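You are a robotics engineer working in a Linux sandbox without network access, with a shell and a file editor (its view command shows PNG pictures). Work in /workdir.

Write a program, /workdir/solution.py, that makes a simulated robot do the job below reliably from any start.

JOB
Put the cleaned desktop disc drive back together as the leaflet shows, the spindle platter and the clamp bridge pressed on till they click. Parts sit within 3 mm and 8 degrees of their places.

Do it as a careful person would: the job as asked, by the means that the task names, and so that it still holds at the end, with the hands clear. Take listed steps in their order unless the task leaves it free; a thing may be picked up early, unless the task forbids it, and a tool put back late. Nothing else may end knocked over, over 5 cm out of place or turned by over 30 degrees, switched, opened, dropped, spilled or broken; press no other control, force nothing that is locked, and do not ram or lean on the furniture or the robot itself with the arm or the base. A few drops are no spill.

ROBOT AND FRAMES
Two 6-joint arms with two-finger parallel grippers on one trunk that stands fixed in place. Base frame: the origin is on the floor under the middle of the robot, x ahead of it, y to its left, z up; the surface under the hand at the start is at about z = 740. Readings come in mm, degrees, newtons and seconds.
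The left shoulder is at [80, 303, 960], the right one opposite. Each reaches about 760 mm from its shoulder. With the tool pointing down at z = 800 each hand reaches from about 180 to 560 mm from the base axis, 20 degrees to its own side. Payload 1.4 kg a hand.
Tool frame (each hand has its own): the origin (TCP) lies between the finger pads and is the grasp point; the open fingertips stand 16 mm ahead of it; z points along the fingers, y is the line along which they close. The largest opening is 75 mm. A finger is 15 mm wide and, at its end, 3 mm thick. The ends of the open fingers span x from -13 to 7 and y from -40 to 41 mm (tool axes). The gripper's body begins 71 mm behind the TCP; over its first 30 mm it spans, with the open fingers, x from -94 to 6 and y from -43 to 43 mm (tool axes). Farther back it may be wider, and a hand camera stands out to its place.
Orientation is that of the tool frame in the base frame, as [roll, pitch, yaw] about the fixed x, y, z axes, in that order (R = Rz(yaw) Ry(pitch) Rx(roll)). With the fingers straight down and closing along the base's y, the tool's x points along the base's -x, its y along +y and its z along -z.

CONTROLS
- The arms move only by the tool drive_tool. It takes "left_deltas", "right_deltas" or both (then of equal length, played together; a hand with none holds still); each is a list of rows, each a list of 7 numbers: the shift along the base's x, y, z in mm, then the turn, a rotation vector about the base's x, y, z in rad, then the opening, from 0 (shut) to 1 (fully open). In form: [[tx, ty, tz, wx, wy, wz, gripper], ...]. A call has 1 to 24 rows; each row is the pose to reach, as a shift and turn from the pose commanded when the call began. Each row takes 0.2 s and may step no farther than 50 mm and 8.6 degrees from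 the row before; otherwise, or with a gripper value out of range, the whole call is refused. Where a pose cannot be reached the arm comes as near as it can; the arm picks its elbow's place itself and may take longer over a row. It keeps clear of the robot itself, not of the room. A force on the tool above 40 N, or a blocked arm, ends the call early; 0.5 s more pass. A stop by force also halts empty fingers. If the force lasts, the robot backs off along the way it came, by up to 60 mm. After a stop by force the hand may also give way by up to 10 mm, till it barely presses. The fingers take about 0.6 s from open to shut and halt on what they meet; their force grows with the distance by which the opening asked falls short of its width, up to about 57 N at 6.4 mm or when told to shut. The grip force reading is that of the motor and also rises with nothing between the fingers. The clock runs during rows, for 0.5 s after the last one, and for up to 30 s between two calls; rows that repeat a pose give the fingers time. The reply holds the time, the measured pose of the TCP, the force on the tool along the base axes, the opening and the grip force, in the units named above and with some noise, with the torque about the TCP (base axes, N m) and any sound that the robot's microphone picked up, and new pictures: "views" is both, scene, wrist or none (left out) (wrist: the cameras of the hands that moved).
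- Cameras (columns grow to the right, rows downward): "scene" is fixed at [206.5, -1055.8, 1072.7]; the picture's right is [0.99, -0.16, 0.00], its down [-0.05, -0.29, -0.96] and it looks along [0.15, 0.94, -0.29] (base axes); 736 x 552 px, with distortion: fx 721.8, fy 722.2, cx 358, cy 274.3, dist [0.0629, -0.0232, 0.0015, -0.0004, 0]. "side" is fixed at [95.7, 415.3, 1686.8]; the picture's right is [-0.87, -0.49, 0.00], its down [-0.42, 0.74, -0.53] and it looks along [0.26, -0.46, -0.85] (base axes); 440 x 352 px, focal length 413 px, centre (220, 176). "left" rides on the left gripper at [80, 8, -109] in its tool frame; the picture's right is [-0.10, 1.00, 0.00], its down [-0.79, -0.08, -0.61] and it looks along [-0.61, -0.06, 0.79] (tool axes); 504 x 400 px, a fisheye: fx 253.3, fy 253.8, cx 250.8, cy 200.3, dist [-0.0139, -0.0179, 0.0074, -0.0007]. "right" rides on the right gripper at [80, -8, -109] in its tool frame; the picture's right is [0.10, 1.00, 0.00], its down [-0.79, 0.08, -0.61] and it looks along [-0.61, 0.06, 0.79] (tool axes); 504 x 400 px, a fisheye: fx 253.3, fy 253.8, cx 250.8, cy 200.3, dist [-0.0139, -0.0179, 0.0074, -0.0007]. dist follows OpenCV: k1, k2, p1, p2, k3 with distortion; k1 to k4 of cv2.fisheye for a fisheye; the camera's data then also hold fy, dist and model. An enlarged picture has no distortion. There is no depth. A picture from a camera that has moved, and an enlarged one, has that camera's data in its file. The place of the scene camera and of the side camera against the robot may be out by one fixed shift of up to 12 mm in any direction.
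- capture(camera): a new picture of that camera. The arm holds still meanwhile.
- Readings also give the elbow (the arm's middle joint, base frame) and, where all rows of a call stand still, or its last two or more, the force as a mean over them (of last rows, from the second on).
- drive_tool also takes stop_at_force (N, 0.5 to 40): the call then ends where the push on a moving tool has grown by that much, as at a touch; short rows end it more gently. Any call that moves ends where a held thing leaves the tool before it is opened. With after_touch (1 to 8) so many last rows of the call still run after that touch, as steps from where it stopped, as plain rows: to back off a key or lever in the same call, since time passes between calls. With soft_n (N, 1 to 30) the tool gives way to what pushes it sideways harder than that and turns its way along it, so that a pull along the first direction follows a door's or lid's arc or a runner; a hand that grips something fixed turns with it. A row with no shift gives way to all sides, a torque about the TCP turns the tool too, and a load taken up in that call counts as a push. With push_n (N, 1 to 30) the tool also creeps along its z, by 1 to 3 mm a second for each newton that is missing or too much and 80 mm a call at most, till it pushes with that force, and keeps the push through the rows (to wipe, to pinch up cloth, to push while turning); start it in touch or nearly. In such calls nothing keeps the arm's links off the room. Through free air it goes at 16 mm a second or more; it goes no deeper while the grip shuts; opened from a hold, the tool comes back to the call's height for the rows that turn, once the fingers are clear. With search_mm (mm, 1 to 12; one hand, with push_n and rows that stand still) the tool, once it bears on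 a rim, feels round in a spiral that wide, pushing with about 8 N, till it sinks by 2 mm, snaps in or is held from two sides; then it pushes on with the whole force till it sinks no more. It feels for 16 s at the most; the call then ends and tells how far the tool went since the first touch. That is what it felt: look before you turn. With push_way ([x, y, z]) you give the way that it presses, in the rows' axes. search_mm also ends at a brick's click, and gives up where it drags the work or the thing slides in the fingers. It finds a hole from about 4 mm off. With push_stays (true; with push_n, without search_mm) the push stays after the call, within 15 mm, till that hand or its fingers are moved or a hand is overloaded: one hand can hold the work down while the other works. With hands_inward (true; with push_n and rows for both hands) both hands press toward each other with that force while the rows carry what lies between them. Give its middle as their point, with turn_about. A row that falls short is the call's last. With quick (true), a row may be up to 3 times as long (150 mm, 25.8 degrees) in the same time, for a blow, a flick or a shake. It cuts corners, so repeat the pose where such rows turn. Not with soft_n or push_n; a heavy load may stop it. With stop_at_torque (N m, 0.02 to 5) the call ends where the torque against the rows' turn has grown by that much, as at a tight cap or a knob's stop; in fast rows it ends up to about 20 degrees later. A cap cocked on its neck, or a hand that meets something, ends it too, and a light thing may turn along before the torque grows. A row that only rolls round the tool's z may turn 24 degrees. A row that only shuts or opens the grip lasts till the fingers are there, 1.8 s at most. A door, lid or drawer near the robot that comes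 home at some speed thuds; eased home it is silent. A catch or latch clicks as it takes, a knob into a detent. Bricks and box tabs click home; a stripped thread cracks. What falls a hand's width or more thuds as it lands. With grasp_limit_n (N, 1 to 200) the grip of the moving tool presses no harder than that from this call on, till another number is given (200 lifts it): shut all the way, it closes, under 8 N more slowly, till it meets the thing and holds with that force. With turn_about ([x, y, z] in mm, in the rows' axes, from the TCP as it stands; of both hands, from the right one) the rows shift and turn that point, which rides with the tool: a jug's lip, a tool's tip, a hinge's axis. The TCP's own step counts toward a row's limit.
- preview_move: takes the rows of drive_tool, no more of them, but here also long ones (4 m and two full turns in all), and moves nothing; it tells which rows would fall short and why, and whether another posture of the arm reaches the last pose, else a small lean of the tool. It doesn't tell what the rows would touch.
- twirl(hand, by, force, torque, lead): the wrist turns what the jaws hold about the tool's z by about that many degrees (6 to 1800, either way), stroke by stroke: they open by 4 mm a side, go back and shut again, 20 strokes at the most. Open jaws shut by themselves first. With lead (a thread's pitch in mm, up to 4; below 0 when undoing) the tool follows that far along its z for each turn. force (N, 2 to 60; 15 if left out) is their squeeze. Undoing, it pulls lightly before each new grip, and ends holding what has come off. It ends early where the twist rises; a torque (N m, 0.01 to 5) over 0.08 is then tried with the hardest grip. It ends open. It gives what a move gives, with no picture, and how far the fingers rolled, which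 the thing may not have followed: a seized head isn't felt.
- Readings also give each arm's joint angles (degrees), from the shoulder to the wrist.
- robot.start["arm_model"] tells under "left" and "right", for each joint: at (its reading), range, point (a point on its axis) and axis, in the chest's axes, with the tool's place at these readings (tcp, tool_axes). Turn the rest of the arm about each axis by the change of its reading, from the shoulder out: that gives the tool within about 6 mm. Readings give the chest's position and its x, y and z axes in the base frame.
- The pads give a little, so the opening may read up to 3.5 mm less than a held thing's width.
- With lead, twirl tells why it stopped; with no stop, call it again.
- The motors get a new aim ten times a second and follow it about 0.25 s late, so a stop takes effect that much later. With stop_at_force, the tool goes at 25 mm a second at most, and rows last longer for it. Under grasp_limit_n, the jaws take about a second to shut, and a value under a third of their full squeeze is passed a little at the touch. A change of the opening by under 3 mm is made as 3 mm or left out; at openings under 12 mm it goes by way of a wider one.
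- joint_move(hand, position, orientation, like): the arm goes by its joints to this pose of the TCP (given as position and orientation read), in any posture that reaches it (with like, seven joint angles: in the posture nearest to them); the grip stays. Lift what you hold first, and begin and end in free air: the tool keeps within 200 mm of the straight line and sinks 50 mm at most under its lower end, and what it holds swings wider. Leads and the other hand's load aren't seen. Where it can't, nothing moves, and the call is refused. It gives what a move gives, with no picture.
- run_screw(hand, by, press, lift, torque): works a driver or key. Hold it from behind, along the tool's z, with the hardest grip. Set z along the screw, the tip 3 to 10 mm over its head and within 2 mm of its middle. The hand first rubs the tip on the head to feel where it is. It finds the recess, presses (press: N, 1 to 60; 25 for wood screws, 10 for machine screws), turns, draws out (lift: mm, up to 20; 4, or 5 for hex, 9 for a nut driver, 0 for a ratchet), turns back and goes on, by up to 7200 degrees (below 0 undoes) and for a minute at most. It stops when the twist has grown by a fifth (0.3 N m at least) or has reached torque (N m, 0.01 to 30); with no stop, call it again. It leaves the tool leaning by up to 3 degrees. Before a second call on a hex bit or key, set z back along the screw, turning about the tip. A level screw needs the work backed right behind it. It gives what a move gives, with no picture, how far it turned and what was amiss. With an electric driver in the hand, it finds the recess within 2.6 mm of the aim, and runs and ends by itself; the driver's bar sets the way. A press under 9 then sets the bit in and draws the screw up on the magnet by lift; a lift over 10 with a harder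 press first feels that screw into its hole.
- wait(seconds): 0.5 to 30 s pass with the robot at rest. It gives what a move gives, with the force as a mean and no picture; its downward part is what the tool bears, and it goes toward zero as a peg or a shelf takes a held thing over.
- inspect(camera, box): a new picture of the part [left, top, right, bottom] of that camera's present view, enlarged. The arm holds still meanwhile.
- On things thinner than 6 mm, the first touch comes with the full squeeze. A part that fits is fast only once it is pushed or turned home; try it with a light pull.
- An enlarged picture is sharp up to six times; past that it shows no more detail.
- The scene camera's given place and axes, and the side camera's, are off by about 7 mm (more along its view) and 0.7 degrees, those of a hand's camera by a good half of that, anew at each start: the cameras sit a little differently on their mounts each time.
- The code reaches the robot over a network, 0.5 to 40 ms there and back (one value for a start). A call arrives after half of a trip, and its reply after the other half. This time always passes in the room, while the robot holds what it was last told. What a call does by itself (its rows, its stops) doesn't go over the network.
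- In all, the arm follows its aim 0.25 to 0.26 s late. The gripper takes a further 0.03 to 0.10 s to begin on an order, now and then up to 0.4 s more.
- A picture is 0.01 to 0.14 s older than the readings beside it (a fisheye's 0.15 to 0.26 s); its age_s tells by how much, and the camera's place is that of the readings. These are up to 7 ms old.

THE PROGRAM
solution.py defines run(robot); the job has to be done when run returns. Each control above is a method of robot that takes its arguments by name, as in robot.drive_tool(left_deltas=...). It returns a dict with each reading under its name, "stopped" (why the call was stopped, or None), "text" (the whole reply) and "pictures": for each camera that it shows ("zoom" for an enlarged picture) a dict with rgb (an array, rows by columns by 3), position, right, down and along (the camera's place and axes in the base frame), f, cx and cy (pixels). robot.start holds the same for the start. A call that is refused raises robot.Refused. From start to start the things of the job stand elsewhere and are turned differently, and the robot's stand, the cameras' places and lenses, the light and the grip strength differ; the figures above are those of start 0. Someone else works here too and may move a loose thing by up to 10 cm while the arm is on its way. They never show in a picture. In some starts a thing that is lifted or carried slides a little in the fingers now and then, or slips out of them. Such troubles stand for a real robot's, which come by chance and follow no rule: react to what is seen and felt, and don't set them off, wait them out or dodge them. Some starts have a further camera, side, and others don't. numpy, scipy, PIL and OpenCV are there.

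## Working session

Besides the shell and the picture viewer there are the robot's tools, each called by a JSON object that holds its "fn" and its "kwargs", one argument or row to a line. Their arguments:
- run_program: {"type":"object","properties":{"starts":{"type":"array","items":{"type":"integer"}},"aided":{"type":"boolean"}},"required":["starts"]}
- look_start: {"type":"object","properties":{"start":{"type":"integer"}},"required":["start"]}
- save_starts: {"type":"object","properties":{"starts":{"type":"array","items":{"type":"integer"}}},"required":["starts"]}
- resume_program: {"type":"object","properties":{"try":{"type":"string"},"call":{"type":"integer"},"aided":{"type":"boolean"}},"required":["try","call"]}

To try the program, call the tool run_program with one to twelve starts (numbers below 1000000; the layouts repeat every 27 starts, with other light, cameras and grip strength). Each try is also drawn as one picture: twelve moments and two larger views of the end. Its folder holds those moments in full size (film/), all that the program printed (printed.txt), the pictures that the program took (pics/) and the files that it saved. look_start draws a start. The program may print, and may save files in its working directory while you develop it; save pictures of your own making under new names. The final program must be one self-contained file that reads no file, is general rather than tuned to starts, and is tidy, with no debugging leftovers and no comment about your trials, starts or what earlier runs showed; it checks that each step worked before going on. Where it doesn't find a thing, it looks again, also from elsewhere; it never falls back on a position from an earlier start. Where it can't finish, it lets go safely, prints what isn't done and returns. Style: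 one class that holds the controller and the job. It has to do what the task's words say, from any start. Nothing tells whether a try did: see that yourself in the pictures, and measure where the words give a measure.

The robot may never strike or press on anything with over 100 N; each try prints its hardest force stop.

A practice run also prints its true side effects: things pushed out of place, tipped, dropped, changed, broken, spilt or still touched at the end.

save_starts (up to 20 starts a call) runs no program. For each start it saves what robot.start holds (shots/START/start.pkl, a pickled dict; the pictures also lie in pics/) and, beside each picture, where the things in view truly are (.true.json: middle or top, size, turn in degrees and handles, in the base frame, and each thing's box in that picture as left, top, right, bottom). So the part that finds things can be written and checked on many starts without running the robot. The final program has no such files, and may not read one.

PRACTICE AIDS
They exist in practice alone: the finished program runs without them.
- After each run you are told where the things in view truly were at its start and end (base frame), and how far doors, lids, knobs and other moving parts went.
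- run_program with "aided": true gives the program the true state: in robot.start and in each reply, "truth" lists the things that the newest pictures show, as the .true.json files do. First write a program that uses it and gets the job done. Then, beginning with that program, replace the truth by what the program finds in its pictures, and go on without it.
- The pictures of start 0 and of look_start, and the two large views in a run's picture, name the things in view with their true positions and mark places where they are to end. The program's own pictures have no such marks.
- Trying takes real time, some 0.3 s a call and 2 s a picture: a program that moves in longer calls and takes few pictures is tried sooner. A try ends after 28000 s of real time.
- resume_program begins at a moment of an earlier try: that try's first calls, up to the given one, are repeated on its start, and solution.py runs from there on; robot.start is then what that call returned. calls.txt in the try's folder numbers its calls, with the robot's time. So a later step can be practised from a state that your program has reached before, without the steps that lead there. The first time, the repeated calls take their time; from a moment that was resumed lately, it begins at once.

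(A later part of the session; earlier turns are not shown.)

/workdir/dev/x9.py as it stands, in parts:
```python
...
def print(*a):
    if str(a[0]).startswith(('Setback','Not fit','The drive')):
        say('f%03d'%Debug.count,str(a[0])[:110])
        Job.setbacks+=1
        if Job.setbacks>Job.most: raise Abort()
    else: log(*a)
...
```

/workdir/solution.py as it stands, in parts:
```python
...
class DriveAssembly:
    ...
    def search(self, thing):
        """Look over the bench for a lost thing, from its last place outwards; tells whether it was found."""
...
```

```bash
cd /workdir && cp -r src src_old_12 && sed -n 1,700p solution.py
```

```text
"""Put the desktop disc drive together as its leaflet shows.

The parts are spotted by colour in the hand cameras' wide pictures and measured by fitting solid models to the
edges in enlarged ones. One Kalman filter holds their poses together with the errors of both arms and their
cameras. A planner picks the arm and grasp for each part, by way of the table where need be, and may first
bring the chassis within easy reach. Lengths are in mm; poses are 4x4 matrices.
"""
import contextlib
import functools
import itertools
from types import SimpleNamespace as Record

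import cv2
import numpy as np
from scipy import ndimage
from scipy.linalg import block_diag
from scipy.spatial.transform import Rotation


# ---------------------------------------------------------------- rigid poses

def rotation(vector):
    return cv2.Rodrigues(np.asarray(vector, float))[0]


def rotation_vector(matrix):
    if np.trace(matrix) > 2.999:
        skew = matrix - matrix.T
        return np.array([skew[2, 1], skew[0, 2], skew[1, 0]]) / 2
    return Rotation.from_matrix(matrix).as_rotvec()


def pose(position=(0, 0, 0), axes=None, yaw=0.0):
    """4x4 pose from a position and either its axes or a yaw in degrees."""
    matrix = np.eye(4)
    matrix[:3, :3] = rotation([0, 0, np.radians(yaw)]) if axes is None else axes
    matrix[:3, 3] = position
    return matrix


def inverse(matrix):
    return pose(-matrix[:3, :3].T @ matrix[:3, 3], matrix[:3, :3].T)


def apply(matrix, points):
    return np.asarray(points, float) @ matrix[:3, :3].T + matrix[:3, 3]


def nudged(matrix, step):
    """The pose shifted and turned by a 6-vector given in its own axes."""
    return matrix @ pose(step[:3], rotation(step[3:]))


def step_between(first, second):
    relative = inverse(first) @ second
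    return np.r_[relative[:3, 3], rotation_vector(relative[:3, :3])]


def shifted(matrix, shift):
    return pose(matrix[:3, 3] + shift, matrix[:3, :3])


def yaw_of(matrix):
    return np.degrees(np.arctan2(matrix[1, 0], matrix[0, 0]))


def tilt_of(matrix):
    return np.degrees(np.arccos(np.clip(matrix[2, 2], -1, 1)))


def unit(vectors):
    return vectors / (np.linalg.norm(vectors, axis=-1, keepdims=True) + 1e-12)


def spread(shift, turn):
    """Pose covariance from standard deviations in mm and degrees."""
    return np.diag(np.r_[np.ones(3) * shift, np.ones(3) * np.radians(turn)] ** 2)


# ---------------------------------------------------------------- solid models

BLOCK_EDGES = np.array([(0, 1), (1, 2), (2, 3), (3, 0), (4, 5), (5, 6), (6, 7), (7, 4),
                        (0, 4), (1, 5), (2, 6), (3, 7)])
BLOCK_FACES = np.array([(0, 3, 2), (4, 5, 6), (0, 1, 5), (1, 2, 6), (2, 3, 7), (3, 0, 4)])


def block(x, y, z, colour, top_x=None, top_y=None, frame=np.eye(4), edges=True):
    """A box, tapered where its top face has a span of its own."""
    def face(xs, ys, height):
        (x0, x1), (y0, y1) = sorted(xs), sorted(ys)
        return [(x0, y0, height), (x1, y0, height), (x1, y1, height), (x0, y1, height)]
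    corners = face(x, y, z[0]) + face(top_x or x, top_y or y, z[1])
    return Record(corners=apply(frame, corners), colour=colour, edges=edges)


def cone(centre, z, radius, colour, top=None, edges=True):
    """An upright cylinder, or a cone where its top has a radius of its own."""
    shape = (*centre, *z, radius, radius if top is None else top)
    return Record(shape=shape, colour=colour, edges=edges)


def disc(centre, z, radius, colour):
    """A painted circle or the mouth of a hole."""
    return cone(centre, (z - 0.02, z + 0.02), radius, colour)


def model(*solids, grain=0.0, window=None):
    """Solids made ready for ray casting.

    grain: the pitch of any teeth on their edges; window: the corners of a cut through the round ones.
    """
    blocks = [s for s in solids if hasattr(s, 'corners')]
    cones = [s for s in solids if hasattr(s, 'shape')]
    corners = np.array([s.corners for s in blocks]).reshape(-1, 8, 3)
    a, b, c = (corners[:, BLOCK_FACES[:, i]] for i in range(3))
    normals = unit(np.cross(b - a, c - b))
    shapes = np.array([s.shape for s in cones], float).reshape(-1, 6)
    points = [corners.reshape(-1, 3)]
    for x, y, z0, z1, r0, r1 in shapes:
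        points.append([(x + r * np.cos(t), y + r * np.sin(t), z)
                       for z, r in ((z0, r0), (z1, r1)) for t in np.arange(12) * np.pi / 6])
    return warped(Record(
        normals=normals, offsets=(normals * a).sum(-1), shapes=shapes, points=np.vstack(points), warp=np.eye(4),
        colours=np.array([s.colour for s in blocks + cones], float), outlined=shapes[[s.edges for s in cones]],
        segments=corners[[s.edges for s in blocks]][:, BLOCK_EDGES].reshape(-1, 2, 3),
        grain=grain, window=window, vagueness=0.04 + 0.04 * grain), np.eye(4))


def warped(body, warp, **changes):
    """A model moved or squashed by an affine map."""
    points, warp = apply(warp, body.points), warp @ body.warp
    low, high = points.min(0), points.max(0)
    changes.update(warp=warp, unwarp=np.linalg.inv(warp), points=points, low=low, high=high, centre=(low + high) / 2,
                   radius=np.linalg.norm(points - (low + high) / 2, axis=1).max())
    return Record(**{**vars(body), **changes})


def cast_on_model(body, origin, rays):
    """Distance, solid and surface normal where unit rays first meet a model."""
    origin, rays = apply(body.unwarp, origin), rays @ body.unwarp[:3, :3].T
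    index, distances = np.arange(len(rays)), []
    with np.errstate(divide='ignore', invalid='ignore'):
        if len(body.normals):
            slope = (body.normals.reshape(-1, 3) @ rays.T).reshape(-1, 6, len(rays))
            reach = (body.offsets - body.normals @ origin)[:, :, None] / slope
            entry = np.where(slope < 0, reach, -np.inf)
            enter, leave = entry.max(1), np.where(slope >= 0, reach, np.inf).min(1)
            distances.append(np.where((enter < leave) & (enter > 0), enter, np.inf))
        if len(body.shapes):
            x, y, z0, z1, r0, r1 = body.shapes.T[:, :, None]
            taper = (r1 - r0) / (z1 - z0)
            ox, oy, radius = origin[0] - x, origin[1] - y, r0 + taper * (origin[2] - z0)
            a = rays[:, 0] ** 2 + rays[:, 1] ** 2 - (taper * rays[:, 2]) ** 2
            b = ox * rays[:, 0] + oy * rays[:, 1] - radius * taper * rays[:, 2]
            c = ox ** 2 + oy ** 2 - radius ** 2
            ta, tb = (z0 - origin[2]) / rays[:, 2], (z1 - origin[2]) / rays[:, 2]
            near, far = np.minimum(ta, tb), np.maximum(ta, tb)
            on_cap = (a * near + 2 * b) * near + c <= 0
            side = (-b - np.sqrt(b * b - a * c)) / a
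            hit = np.where(on_cap, near, np.where((side > near) & (side < far), side, np.inf))
            if body.window:
                spots = origin[:2] + hit[..., None] * rays[:, :2]
                hit[((spots > body.window[0]) & (spots < body.window[1])).all(2)] = np.inf
            distances.append(np.where(hit > 0, hit, np.inf))
    distances = np.vstack(distances)
    solid = distances.argmin(0)
    distance = distances[solid, index]
    normals = np.zeros((len(rays), 3))
    on_block = (solid < len(body.normals)) & np.isfinite(distance)
    if on_block.any():
        k = solid[on_block]
        normals[on_block] = body.normals[k, entry[k, :, index[on_block]].argmax(1)]
    on_cone = (solid >= len(body.normals)) & np.isfinite(distance)
    if on_cone.any():
        k = solid[on_cone] - len(body.normals)
        outward = unit((origin + rays[on_cone] * distance[on_cone, None])[:, :2] - body.shapes[k, :2])
        normals[on_cone] = np.where(on_cap[k, index[on_cone], None],
                                    -np.sign(rays[on_cone, 2:]) * [0, 0, 1],
                                    unit(np.c_[outward, -taper[k, 0]]))
    return distance, solid, normals @ body.warp[:3, :3].T


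def cast(scene, rays):
    """Distance, log colour and owner seen along rays; scene = [(model, pose in the camera)]."""
    distance = np.full(len(rays), np.inf)
    colour = np.tile(np.array(TABLE_BLUE, float), (len(rays), 1))
    owner = np.full(len(rays), -1)
    for number, (body, place) in enumerate(scene):
        centre = apply(place, body.centre)
        near = np.flatnonzero(centre @ centre - (rays @ centre) ** 2 < (body.radius + 1) ** 2)
        if len(near):
            found, solid, normals = cast_on_model(body, inverse(place)[:3, 3], rays[near] @ place[:3, :3])
            front = found < distance[near]
            shade = 0.6 + 0.4 * np.abs(normals[front, 2:])
            distance[near[front]] = found[front]
            colour[near[front]] = body.colours[solid[front]] * shade
            owner[near[front]] = number
    return distance, np.log(colour + DARK_LEVEL), owner


def outline(body, eye, spacing):
    """Points and tangents on every edge and silhouette line of a model seen from eye."""
    eye, segments, points, tangents = apply(body.unwarp, eye), [body.segments], [], []
    for x, y, z0, z1, r0, r1 in body.outlined:
        for z, r in ((z1, r1), (z0, r0))[:1 + (z1 - z0 > 0.1)]:
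            count = int(max(2 * np.pi * r / spacing, 4 * r ** 0.5))
            angle = (np.arange(count) + 0.5) * 2 * np.pi / max(count, 1)
            points.append(np.c_[x + r * np.cos(angle), y + r * np.sin(angle), np.full(count, z)])
            tangents.append(np.c_[-np.sin(angle), np.cos(angle), np.zeros(count)])
        ratio = (r0 + (r1 - r0) / (z1 - z0) * (eye[2] - z0)) / (np.hypot(eye[0] - x, eye[1] - y) + 1e-9)
        if z1 - z0 > 0.5 and abs(ratio) < 1:
            for angle in np.arctan2(eye[1] - y, eye[0] - x) + np.arccos(ratio) * np.array([-1, 1]):
                segments.append([[(x + r * np.cos(angle), y + r * np.sin(angle), z)
                                  for z, r in ((z0, r0), (z1, r1))]])
    segments = np.vstack(segments)
    run = segments[:, 1] - segments[:, 0]
    counts = np.floor(np.linalg.norm(run, axis=1) / spacing + 0.63).astype(int)
    which = np.repeat(np.arange(len(run)), counts)
    along = (np.arange(len(which)) - np.repeat(np.cumsum(counts) - counts, counts) + 0.5) / counts[which]
    points.append(segments[which, 0] + run[which] * along[:, None])
    tangents.append(unit(run[which]))
    return apply(body.warp, np.vstack(points)), np.vstack(tangents) @ body.warp[:3, :3].T


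# ---------------------------------------------------------------- the drive's parts
# Each model stands on its origin; the chassis has its gears towards -y.

TABLE_Z = 740.0
TABLE_BLUE, PINK = (85, 120, 150), (165, 100, 112)
BLACK, DARK, HOLE = (42, 42, 43), (56, 56, 57), (40, 52, 64)
GREY, STEEL, WHITE, BEIGE = (105, 110, 114), (150, 153, 156), (200, 204, 195), (172, 172, 152)
RED, ORANGE, YELLOW, GOLD = (175, 50, 48), (195, 105, 35), (195, 165, 40), (175, 140, 60)
GREEN, BLUE, LENS = (45, 105, 62), (35, 75, 150), (70, 150, 205)

POSTS = [(x, y) for y in (62, -22) for x in (-38, 38)]
GEARS = {'yellow gear': (24, 14, YELLOW), 'red gear': (-2, 10, RED), 'white gear': (-32, 18, WHITE)}
GEAR_ROW, SPINDLE_ROW = -58.1, -8


def dim(colour, share):
    return tuple(share * np.array(colour))


def pin(centre, foot, shoulder, tip, radius, colour):
    return [cone(centre, (foot, shoulder), radius, colour),
            cone(centre, (shoulder, tip), radius, colour, top=0.3 * radius)]


def chassis_model():
    solids = [block((-73, 73), (-85, 85), (0.6, 3), STEEL),
              block((-58.2, 58.2), (-85, -82.2), (3, 25.6), BLACK),
              block((-73, 73), (82, 85), (3, 30.7), BLACK),
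              block((-73, 73), (82, 85), (30.7, 33.6), BLACK, top_y=(84.8, 85))]
    for side in (-1, 1):
        solids.append(block((side * 58.2, side * 73), (-85, 82), (3, 26.4), BLACK))
        for span, top in (((-76.1, -62.1), 33.7), ((-28.1, 12), 36.6), ((60, 76), 33.7)):
            solids += [block((side * 65.1, side * 73), span, (26.4, top - 3.5), BLACK),
                       block((side * 65.1, side * 73), span, (top - 3.5, top), BLACK,
                             top_x=(side * 66.8, side * 73))]
        solids += pin((side * 69.5, SPINDLE_ROW), 36.6, 40.6, 43.8, 1.7, STEEL)
        solids.append(block((side * 12, side * 24), (-8, 46), (3, 3.3), DARK))
        solids += pin((side * 20, 40), 3.3, 7.6, 11.4, 1.7, BLACK)
    for post in POSTS:
        solids += [cone(post, (3, 3.6), 5.45, BLACK)] + pin(post, 3.6, 16.4, 21.3, 2.5, BLACK)
    for x, radius, colour in GEARS.values():
        centre = (x, GEAR_ROW)
        solids += [disc(centre, 3.02, 0.91 * radius, colour), cone(centre, (3, 3.6), 4.9, BLACK)]
        solids += pin(centre, 3.6, 17.7, 21.8, 2.0, GREY)
    return model(*solids)


def board_model():
    solids = [block((-26.8, 26.8), (-29.8, 29.8), (0, 1.6), GREEN), block((-13, 13), (-8, 6), (1.6, 8), WHITE),
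              block((-9, 9), (14.1, 24.9), (1.6, 3), BLACK), block((-8, 8), (-26, -12), (1.6, 3), BLACK)]
    for x in (-20, 20):
        solids += [disc((x, 20), 1.8, 4.5, WHITE), disc((x, 20), 1.83, 2.3, HOLE)]
    return model(*solids)


def damper_model():
    return model(cone((0, 0), (0.2, 3.1), 6.5, BLUE), cone((0, 0), (3.1, 5.9), 5.5, BLUE, edges=False),
                 cone((0, 0), (5.9, 8.7), 6.5, BLUE), *(disc((0, 0), z, 2.93, dim(BLUE, 0.3)) for z in (0, 9)))


def gear_model(radius, colour):
    teeth = np.add(dim(colour, 0.5), dim(TABLE_BLUE, 0.4))
    return model(cone((0, 0), (0, 5), radius + 1.55, teeth), disc((0, 0), 5, radius + 0.1, colour),
                 cone((0, 0), (5, 14.7), 6.5, colour), disc((0, 0), 15, 2.35, dim(colour, 0.25)), grain=3.3)


def deck_model():
    solids = [block((-47.8, 47.8), (-50.8, 50.8), (0.6, 1.2), STEEL),
              cone((0, -27), (1.2, 8.75), 13, dim(STEEL, 0.75)), *pin((0, -27), 8.75, 14.3, 16.2, 1.5, STEEL),
              block((-14, 14), (-4, 40), (1.2, 1.4), DARK),
              block((-22, 22), (-7.9, -5), (1.2, 6.55), BLACK), block((-22, 22), (41.1, 44), (1.2, 6.55), BLACK)]
    solids += [disc((x, y - 19), 1.2, 3.26, HOLE) for x, y in POSTS]
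    solids += [block((x - 1.4, x + 1.4), (-5, 41.1), (3, 5.6), STEEL, edges=False) for x in (-17, 17)]
    return model(*solids)


def platter_model():
    return model(cone((0, 0), (0, 7), 14, dim(BLACK, 0.8), edges=False), disc((0, 0), 0.1, 14, dim(BLACK, 0.8)),
                 disc((0, 0), 7.2, 13.64, dim(GREY, 0.8)), disc((0, 0), 7.25, 10.45, BLACK),
                 cone((0, 0), (8.4, 11), 7.33, GOLD, top=5))


def pickup_model():
    return model(block((-22, 22), (-11, 11), (3.6, 8.6), GREY),
                 block((-13.5, 13.5), (-10.9, 10.9), (0, 3.6), GREY, top_x=(-15, 15), edges=False),
                 block((-7.05, 7.05), (-7.05, 7.05), (8.6, 9.55), BLACK), disc((0, 0), 9.7, 2.83, LENS),
                 block((11.1, 21.7), (-9.1, 9.1), (8.6, 9.1), ORANGE))


def loader_model():
    plate, (left, right), (front, rear) = (7.4, 13), (-25.8, 25.8), (-29.35, 68.05)
    rings = [disc((0, -3.5), 13 + 0.03 * layer, radius, dim(BEIGE, shade))
             for layer, (radius, shade) in enumerate([(61.4, 0.7), (60.5, 0.93), (41.1, 0.75), (40.5, 0.93)])]
< truncated lines 318-439 >
...r step across each."""
    scale = np.linalg.norm(apply(place, body.centre)) / view.f
    points, tangents = outline(body, inverse(place)[:3, 3], gap * scale)
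    pixels, normals = pixel_normals(view, place, points, tangents)
    seen = apply(place, points)
    index = np.flatnonzero(np.all((pixels > 3 - margin) & (pixels < view.size - 4 + margin), 1) & (seen[:, 2] > 20))
    pixels, normals, depth = pixels[index], normals[index], np.linalg.norm(seen[index], axis=1)
    sides = np.vstack([pixels + blur * normals, pixels - blur * normals, pixels])
    distance, colour, owner = cast([(body, place)] + others, rays_through(view, sides))
    distance, owner, colour = distance.reshape(3, -1) - depth, owner.reshape(3, -1), colour.reshape(3, -1, 3)
    step = colour[0] - colour[1]
    slack = (0.25 + 3.5 * blur * depth / view.f) * np.where(owner[:2] == 0, 6, 2)
    shown = (distance[2] > -0.15) & (distance[:2] > -slack).all(0)
    contrast = np.linalg.norm(step @ COLOUR_METRIC, axis=1)
    keep = np.flatnonzero(shown & (contrast > 0.03))
    return Record(points=points[index[keep]], pixels=pixels[keep], normals=normals[keep], step=step[keep],
                  weight=np.clip(contrast[keep] / 0.5, 0.2, 1), grain=body.grain / scale)


def slopes_at(view, level):
    """Slopes of the log colour in a picture shrunk level times, padded with zeros."""
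    if level not in view.slopes:
        small = cv2.resize(view.image, None, fx=1 / level, fy=1 / level, interpolation=cv2.INTER_AREA)
        small = np.log(cv2.GaussianBlur(small, (0, 0), 0.9) + DARK_LEVEL) @ COLOUR_METRIC.astype(np.float32)
        dy, dx = np.gradient(small, axis=(0, 1))
        view.slopes[level] = np.pad(np.concatenate([dx, dy], 2), ((1, 1), (1, 1), (0, 0)))
    return view.slopes[level]


def best_shift(view, edges, pixels, reach, level):
    """Score and shift at which edges expected at these pixels agree best with the picture."""
    slopes = slopes_at(view, level)
    wanted = unit(edges.step @ COLOUR_METRIC)
    wanted = np.c_[wanted * edges.normals[:, :1], wanted * edges.normals[:, 1:]].astype(np.float32)
    steps = np.arange(-int(reach / level) - 1, int(reach / level) + 2)
    cells = np.rint((pixels + 0.5) / level + 0.5).astype(int)
    columns = np.clip(cells[:, 0, None] + steps, 0, slopes.shape[1] - 1)
    rows = np.clip(cells[:, 1, None] + steps, 0, slopes.shape[0] - 1)
    patches = slopes.reshape(-1, 6).take(rows[:, :, None] * slopes.shape[1] + columns[:, None, :], axis=0)
    agree = (patches.reshape(len(cells), -1, 6) @ wanted[:, :, None])[..., 0]
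    score = edges.weight @ np.clip(agree / 0.1, -0.5, 1) / (edges.weight.sum() + 3)
    row, column = divmod(int(score.argmax()), len(steps))
    return score.max(), level * np.array([steps[column], steps[row]], float)


def edge_candidates(view, edges, pixels, normals, reach):
    """Offsets and merits of the edges that the picture shows along each normal."""
    offsets = np.arange(-reach - 2.0, reach + 2.1, 0.5)
    along = np.c_[normals[:, 1], -normals[:, 0]]
    profile = 0
    asides = np.linspace(-1, 1, 7 if edges.grain else 3) * max(1.2, 0.43 * edges.grain)
    for aside in asides:
        grid = ((pixels + aside * along)[:, None] + offsets[:, None] * normals[:, None]).astype(np.float32)
        profile = profile + cv2.remap(view.smooth, grid, None, cv2.INTER_CUBIC, borderMode=cv2.BORDER_REPLICATE)
    profile /= len(asides)
    strength = np.linalg.norm(profile[:, 2:] - profile[:, :-2], axis=2)
    before, middle, after = strength[:, 2:-4], strength[:, 3:-3], strength[:, 4:-2]
    step = (np.log(np.maximum(profile[:, 7:-1], 0) + DARK_LEVEL)
            - np.log(np.maximum(profile[:, 1:-7], 0) + DARK_LEVEL)) @ COLOUR_METRIC
    size = np.linalg.norm(step, axis=2)
    likeness = (unit(step) * unit(edges.step @ COLOUR_METRIC)[:, None]).sum(2)
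    trust = edges.weight[:, None] ** 2
    merit = size ** 2 / (size ** 2 + 0.12 ** 2) * (trust * np.clip(0.45 + 0.7 * likeness, 0, 1) + (1 - trust) * 0.8)
    merit *= (middle >= before) & (middle > after) & (middle > 1.5)
    vertex = 0.25 * (before - after) / np.minimum(before - 2 * middle + after, -1e-6)
    return offsets[4:-4] + np.clip(vertex, -0.5, 0.5), merit


def pixel_jacobian(view, place, points, normals):
    """How far a small step of the pose moves each point along its picture normal."""
    seen = apply(place, points)
    pull = np.c_[normals, -(normals * seen[:, :2]).sum(1) / seen[:, 2]] * (view.f / seen[:, 2:])
    pull = pull @ place[:3, :3]
    return np.c_[pull, np.cross(points, pull)]


def refine(view, body, place, prior, covariance, others, reach):
    """Pull a pose onto the picture's edges; gives the pose, its information and the match."""
    stiffness = np.linalg.inv(covariance)
    for reach in [r for r in (reach, reach / 2) if r > 3.5] + [3, 2]:
        edges = expected_edges(view, body, place, others, blur=max(1.0, reach / 5))
        if len(edges.points) < 8:
            return None
        pixels, normals = edges.pixels, edges.normals
        offsets, merit = edge_candidates(view, edges, pixels, normals, reach)
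        rows = np.arange(len(pixels))
        scale = view.f / np.linalg.norm(apply(place, body.centre))
        share = edges.weight * min(1.0, 60 / edges.weight.sum())
        for width in reach * np.array([0.6, 0.45, 0.35, 0.3]):
            moved = ((project(view, apply(place, edges.points)) - pixels) * normals).sum(1)
            miss = offsets - moved[:, None]
            belief = merit * np.exp(-0.5 * (miss / width) ** 2)
            chosen = belief.argmax(1)
            miss, belief = miss[rows, chosen], belief[rows, chosen]
            weight = share * belief / (belief + 0.25) / (0.3 ** 2 + (0.07 * scale) ** 2 + (0.4 * width) ** 2)
            jacobian = pixel_jacobian(view, place, edges.points, normals)
            information = jacobian.T @ (jacobian * weight[:, None])
            pull = jacobian.T @ (weight * miss)
            step = np.linalg.solve(information + stiffness, pull + stiffness @ step_between(place, prior))
            place = nudged(place, step)
    found = merit[rows, chosen] * np.exp(-0.5 * (miss / (0.9 + 0.08 * scale)) ** 2)
    middle = edges.points.mean(0)
    sight = np.r_[middle - inverse(place)[:3, 3], 0, 0, 0]
    vague = body.vagueness + 0.25 / scale
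    scatter = np.cov(edges.points.T)
    turns = vague ** 2 * np.linalg.inv((np.trace(scatter) + 0.1) * np.eye(3) - scatter) * 2 / 3
    bias = adjoint(pose(middle)) @ (spread(0.1, 0.15) + block_diag(np.zeros((3, 3)), turns)) @ adjoint(pose(middle)).T
    bias += np.outer(sight, sight) * vague ** 2 / np.trace(scatter)
    return Record(place=place, bias=bias, information=information, pull=pull - information @ step,
                  match=edges.weight @ np.minimum(found / 0.6, 1) / edges.weight.sum(), support=edges.weight.sum())


def rough_fits(view, body, prior, covariance, others):
    """Scored poses from a coarse search over the ways in which the prior may be wrong."""
    points = outline(body, inverse(prior)[:3, 3], body.radius / 10)[0]
    seen = apply(prior, points)
    points = points[(np.abs(project(view, seen) / view.size - 0.5) < 0.6).all(1) & (seen[:, 2] > 30)]
    if len(points) < 4:
        return []
    values, vectors = np.linalg.eigh(covariance)
    root = vectors * np.sqrt(np.maximum(values, 0))
    motion = np.stack([pixel_jacobian(view, prior, points, np.tile(axis, (len(points), 1))) @ root
                       for axis in np.eye(2)], 1)
    slide = motion.mean(0)
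    _, warps, ways = np.linalg.svd((motion - slide).reshape(-1, 6) / np.sqrt(len(points)), full_matrices=False)
    reach = 3 * np.linalg.norm(slide, 2)
    size = np.linalg.norm(project(view, apply(prior, points)).std(0))
    if reach < 4 and warps[0] < 1.5:
        return [Record(score=0, start=prior, reach=4)]
    for level in range(1, 9):
        counts = np.minimum(np.rint(0.8 * warps[:3] / level), 3).astype(int)
        if (reach < 13 * level and np.prod(2 * counts + 1) <= 9) or size < 9 * (level + 1):
            break
    reach = min(reach, 24 * level)
    edges = expected_edges(view, body, prior, others, 1.2 * level, max(5.0, size / 6), reach / 2)
    if len(edges.points) < 8:
        return []
    starts = []
    for guess in itertools.product(*(range(-n, n + 1) for n in counts)):
        guess = np.array(guess) * 2.5 * level / warps[:3]
        if guess @ guess < 9:
            place = nudged(prior, root @ (guess @ ways[:3]))
            pixels = project(view, apply(place, edges.points))
            middle = (pixels - edges.pixels).mean(0)
            score, shift = best_shift(view, edges, pixels - middle, reach, level)
            start = shifted(place, np.r_[shift - middle, 0] * apply(place, edges.points)[:, 2].mean() / view.f)
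            starts.append(Record(score=score - 0.004 * guess @ guess, start=start,
                                 reach=np.clip(2.5 * level + 1, 4, 14)))
    return sorted(starts, key=lambda start: -start.score)[:2]


def depth_doubt(place, share):
    """The covariance of a pose in a camera's frame whose distance may be off by this share."""
    sight = np.r_[inverse(place)[:3, 3], 0, 0, 0]
    return share ** 2 * np.outer(sight, sight)


def best_of(fits):
    return max(filter(None, fits), key=lambda each: each.match, default=None)


def fit(view, body, prior, covariance, others=()):
    """Find a model near a prior pose in the camera's frame; after a poor match, search again more finely."""
    def fits_from(place, share):
        starts = rough_fits(view, body, place, share * covariance, others)
        return [refine(view, body, start.start, prior, covariance, others, start.reach)
                for start in starts if start.score >= starts[0].score - 0.07]

    others = list(others)
    best = best_of(fits_from(prior, 1))
    if best and 0.3 < best.match < 0.72:
        best = best_of([best, *fits_from(prior, 0.1), *fits_from(best.place, 0.1)])
    return best


# ---------------------------------------------------------------- arms

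JOINTS = [0, 1, 3, 4, 5, 6]
# An arm's unknown errors: joint zeros, joint gains, sag, its base, play at the tool, the camera's mount.
ZEROS, GAINS, SAG, BASE, PLAY, MOUNT = (slice(a, b) for a, b in zip((0, 6, 12, 15, 21, 27), (6, 12, 15, 21, 27, 33)))
ARM_DOUBTS = np.r_[np.radians([0.8, 1.0, 1.0, 3.5, 2.5, 4.5]), np.radians([0.9] * 6), np.radians([0.5] * 3),
                   [5, 4, 4], np.radians([0.2] * 3), [1.5] * 3, np.radians([0.35] * 3),
                   [4.5] * 3, np.radians([0.5] * 3)]
MIDDLE_POSTURE = np.radians([0, 40, 75, 55, 90, 0])
# Friction keeps a motor short of its aim by a share of the move, up to a limit; a link trails its motor by the slack.
LAG_SHARE, LAG_LIMIT = np.array([0.6, 0.83, 0.35, 0.2, 0.85, 0.8]), np.radians([0.2, 0.49, 0.2, 0.13, 0.22, 0.2])
SLACK = np.radians([0.147, 0, 0, 0, 0.045, 0])
# The joints' stiffness in N mm for each radian.
STIFFNESS = np.array([75e3, 75e3, 68e3, 10e3, 10e3, 10e3])
# An arm is never stretched beyond a reserve of its reach; near that it is slow to come to rest.
RESERVE, RESTLESS = 6, 20
# The camera and the corners of the gripper's body, and the x or else the z that keeps each clear of the robot's stand.
BULGES = np.array([(80, 0, -109, 1)] + [(x, y, -71, 1) for x in (-94, 6) for y in (-43, 43)])
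STAND_FRONT, STAND_TOP = np.array([[198] + [180] * 4, [868] + [912] * 4])


def turns_about(axis, angles):
    """A stack of poses that turn about the x, y or z axis (0, 1, 2)."""
    poses = np.tile(np.eye(4), (*np.shape(angles), 1, 1))
    i, j = (axis + 1) % 3, (axis + 2) % 3
    poses[..., i, i] = poses[..., j, j] = np.cos(angles)
    poses[..., j, i], poses[..., i, j] = np.sin(angles), -np.sin(angles)
    return poses


def links_of(description, chest):
    """Link lengths and joint limits from the robot's description of an arm."""
    base, shoulder, elbow, wrist, swing, roll = np.array(description['point'])[JOINTS] + chest
    at, axis = np.radians(description['at'])[JOINTS], np.array(description['axis'][5])
    centre = swing + axis * ((roll - swing) @ axis)
    forearm = wrist - elbow
    return Record(base=np.r_[base[:2], shoulder[2]], shoulder=np.linalg.norm((shoulder - base)[:2]),
                  upper=np.linalg.norm(elbow - shoulder), fore=np.linalg.norm(forearm),
                  bend=at[1] + at[2] - np.arccos(unit(forearm)[2]), wrist=np.linalg.norm(centre - wrist),
                  hand=np.array(description['tool_axes']) @ (description['tcp'] + chest - centre),
                  limits=np.radians(description['range'])[JOINTS])


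def link_spans(links, joints):
    """The outward and upward spans of the upper arm, the forearm and the wrist."""
    slopes = np.cumsum(joints[..., 1:4], -1) - [0, links.bend, 0]
    lengths = [links.upper, links.fore, links.wrist]
    return np.sin(slopes) * lengths, np.cos(slopes) * lengths


def forward(links, joints):
    """Tool poses for joint angles, one or a stack of them."""
    out, up = link_spans(links, joints)
    tool = (turns_about(1, joints[..., 1:4].sum(-1)) @ turns_about(0, np.pi / 2 - joints[..., 4])
            @ turns_about(2, -joints[..., 5]))
    tool[..., 0, 3], tool[..., 2, 3] = links.shoulder + out.sum(-1), up.sum(-1)
    return pose(links.base) @ turns_about(2, -joints[..., 0]) @ tool @ pose(links.hand)


def backward(links, tools, reserve=0):
    """Joint angles that come nearest to tool poses with some mm of reach in reserve, and the reach left over."""
    wrist = pose(-links.base) @ tools @ pose(-links.hand)
    swing = -np.arctan2(wrist[..., 1, 3], wrist[..., 0, 3])
    wrist = turns_about(2, swing) @ wrist
    pitch = np.arctan2(wrist[..., 0, 2], wrist[..., 2, 2]) % (2 * np.pi)
    out = wrist[..., 0, 3] - links.shoulder - links.wrist * np.sin(pitch)
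    up = wrist[..., 2, 3] - links.wrist * np.cos(pitch)
    spare = links.upper + links.fore - np.hypot(out, up)
    span = links.upper + links.fore - np.maximum(spare, reserve)
    fold = np.arccos(np.clip((span ** 2 - links.upper ** 2 - links.fore ** 2) / (2 * links.upper * links.fore), -1, 1))
    lift = np.arctan2(out, up) - np.arctan2(links.fore * np.sin(fold), links.upper + links.fore * np.cos(fold))
    joints = np.stack([swing, lift, fold + links.bend, pitch - lift - fold - links.bend,
                       np.arccos(np.clip(-wrist[..., 1, 2], -1, 1)),
                       -np.arctan2(wrist[..., 1, 0], wrist[..., 1, 1])], -1)
    return joints, spare


def first_doubt(links, joints):
    """The covariance of an arm's errors: they turn the tool by degrees, yet hardly shift it where it starts."""
    mix = np.diag(ARM_DOUBTS)
    swings = forward(links, joints + np.diag(ARM_DOUBTS[ZEROS]) / 100) - forward(links, joints)
    mix[BASE][:3, ZEROS] = -100 * swings[:, :3, 3].T
    return mix @ mix.T


def joint_errors(arm, joints, errors):
    levers = np.cumsum(link_spans(arm.links, joints)[0][..., ::-1], -1)[..., ::-1] / 400
```

```bash
cd /workdir && export OMP_NUM_THREADS=1 OPENBLAS_NUM_THREADS=1 && timeout 120 python3 - <<'E'
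import ast,collections,re
src=open('solution.py').read()
t=ast.parse(src)
names=collections.Counter()
for n in ast.walk(t):
    if isinstance(n,ast.Name): names[n.id]+=1
    elif isinstance(n,ast.Attribute): names[n.attr]+=1
defs=[]
for n in ast.walk(t):
    if isinstance(n,(ast.FunctionDef,ast.ClassDef)): 
        if names[n.name]==0: print('unused def',n.name)
for n in t.body:
    if isinstance(n,ast.Assign):
        for m in ast.walk(n.targets[0]):
            if isinstance(m,ast.Name) and names[m.id]<2: print('unused const',m.id)
    if isinstance(n,(ast.Import,ast.ImportFrom)):
        for a in n.names:
            if names[a.asname or a.name]==0: print('unused import',a.name)
# unused locals
for f in ast.walk(t):
    if isinstance(f,ast.FunctionDef):
        st={m.id for m in ast.walk(f) if isinstance(m,ast.Name) and isinstance(m.ctx,ast.Store)}
        ld={m.id for m in ast.walk(f) if isinstance(m,ast.Name) and isinstance(m.ctx,ast.Load)}
        args={a.arg for a in f.args.args}-{'self'}
        u=[x for x in (st|args)-ld if x!='_']
        if u: print(f.name,'unused',u)
print('classes',[n.name for n in ast.walk(t) if isinstance(n,ast.ClassDef)])
print(max(len(l) for l in src.splitlines()))
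for i,l in enumerate(src.splitlines(),1):
    if re.search(r'print\(|open\(|pickle|truth|debug|\bruns?/|TODO|trial',l): print(i,l.strip()[:160])
E
```

```text
unused def __init__
classes ['DriveAssembly']
120
1423 def footprint(self, thing, margin):
1437 covered = self.footprint(thing, WIDE)
1550 taken |= self.footprint(other, WIDE)
1601 and (self.footprint(other, TIGHT) & reserved).any()]
1676 in_way = [other for other in self.present(thing, bridge) if (self.footprint(other, TIGHT) & reserved).any()]
1979 return self.set_aside(cover, self.footprint(cover, WIDE)) or self.make_room(cover)
1984 move = thing.perched and self.set_aside(thing, self.footprint(thing, WIDE))
2038 print(f'Setback: {setback}.')
2063 print('Not fitted: ' + ', '.join(left) + '.' if left else 'The drive is assembled.')
```

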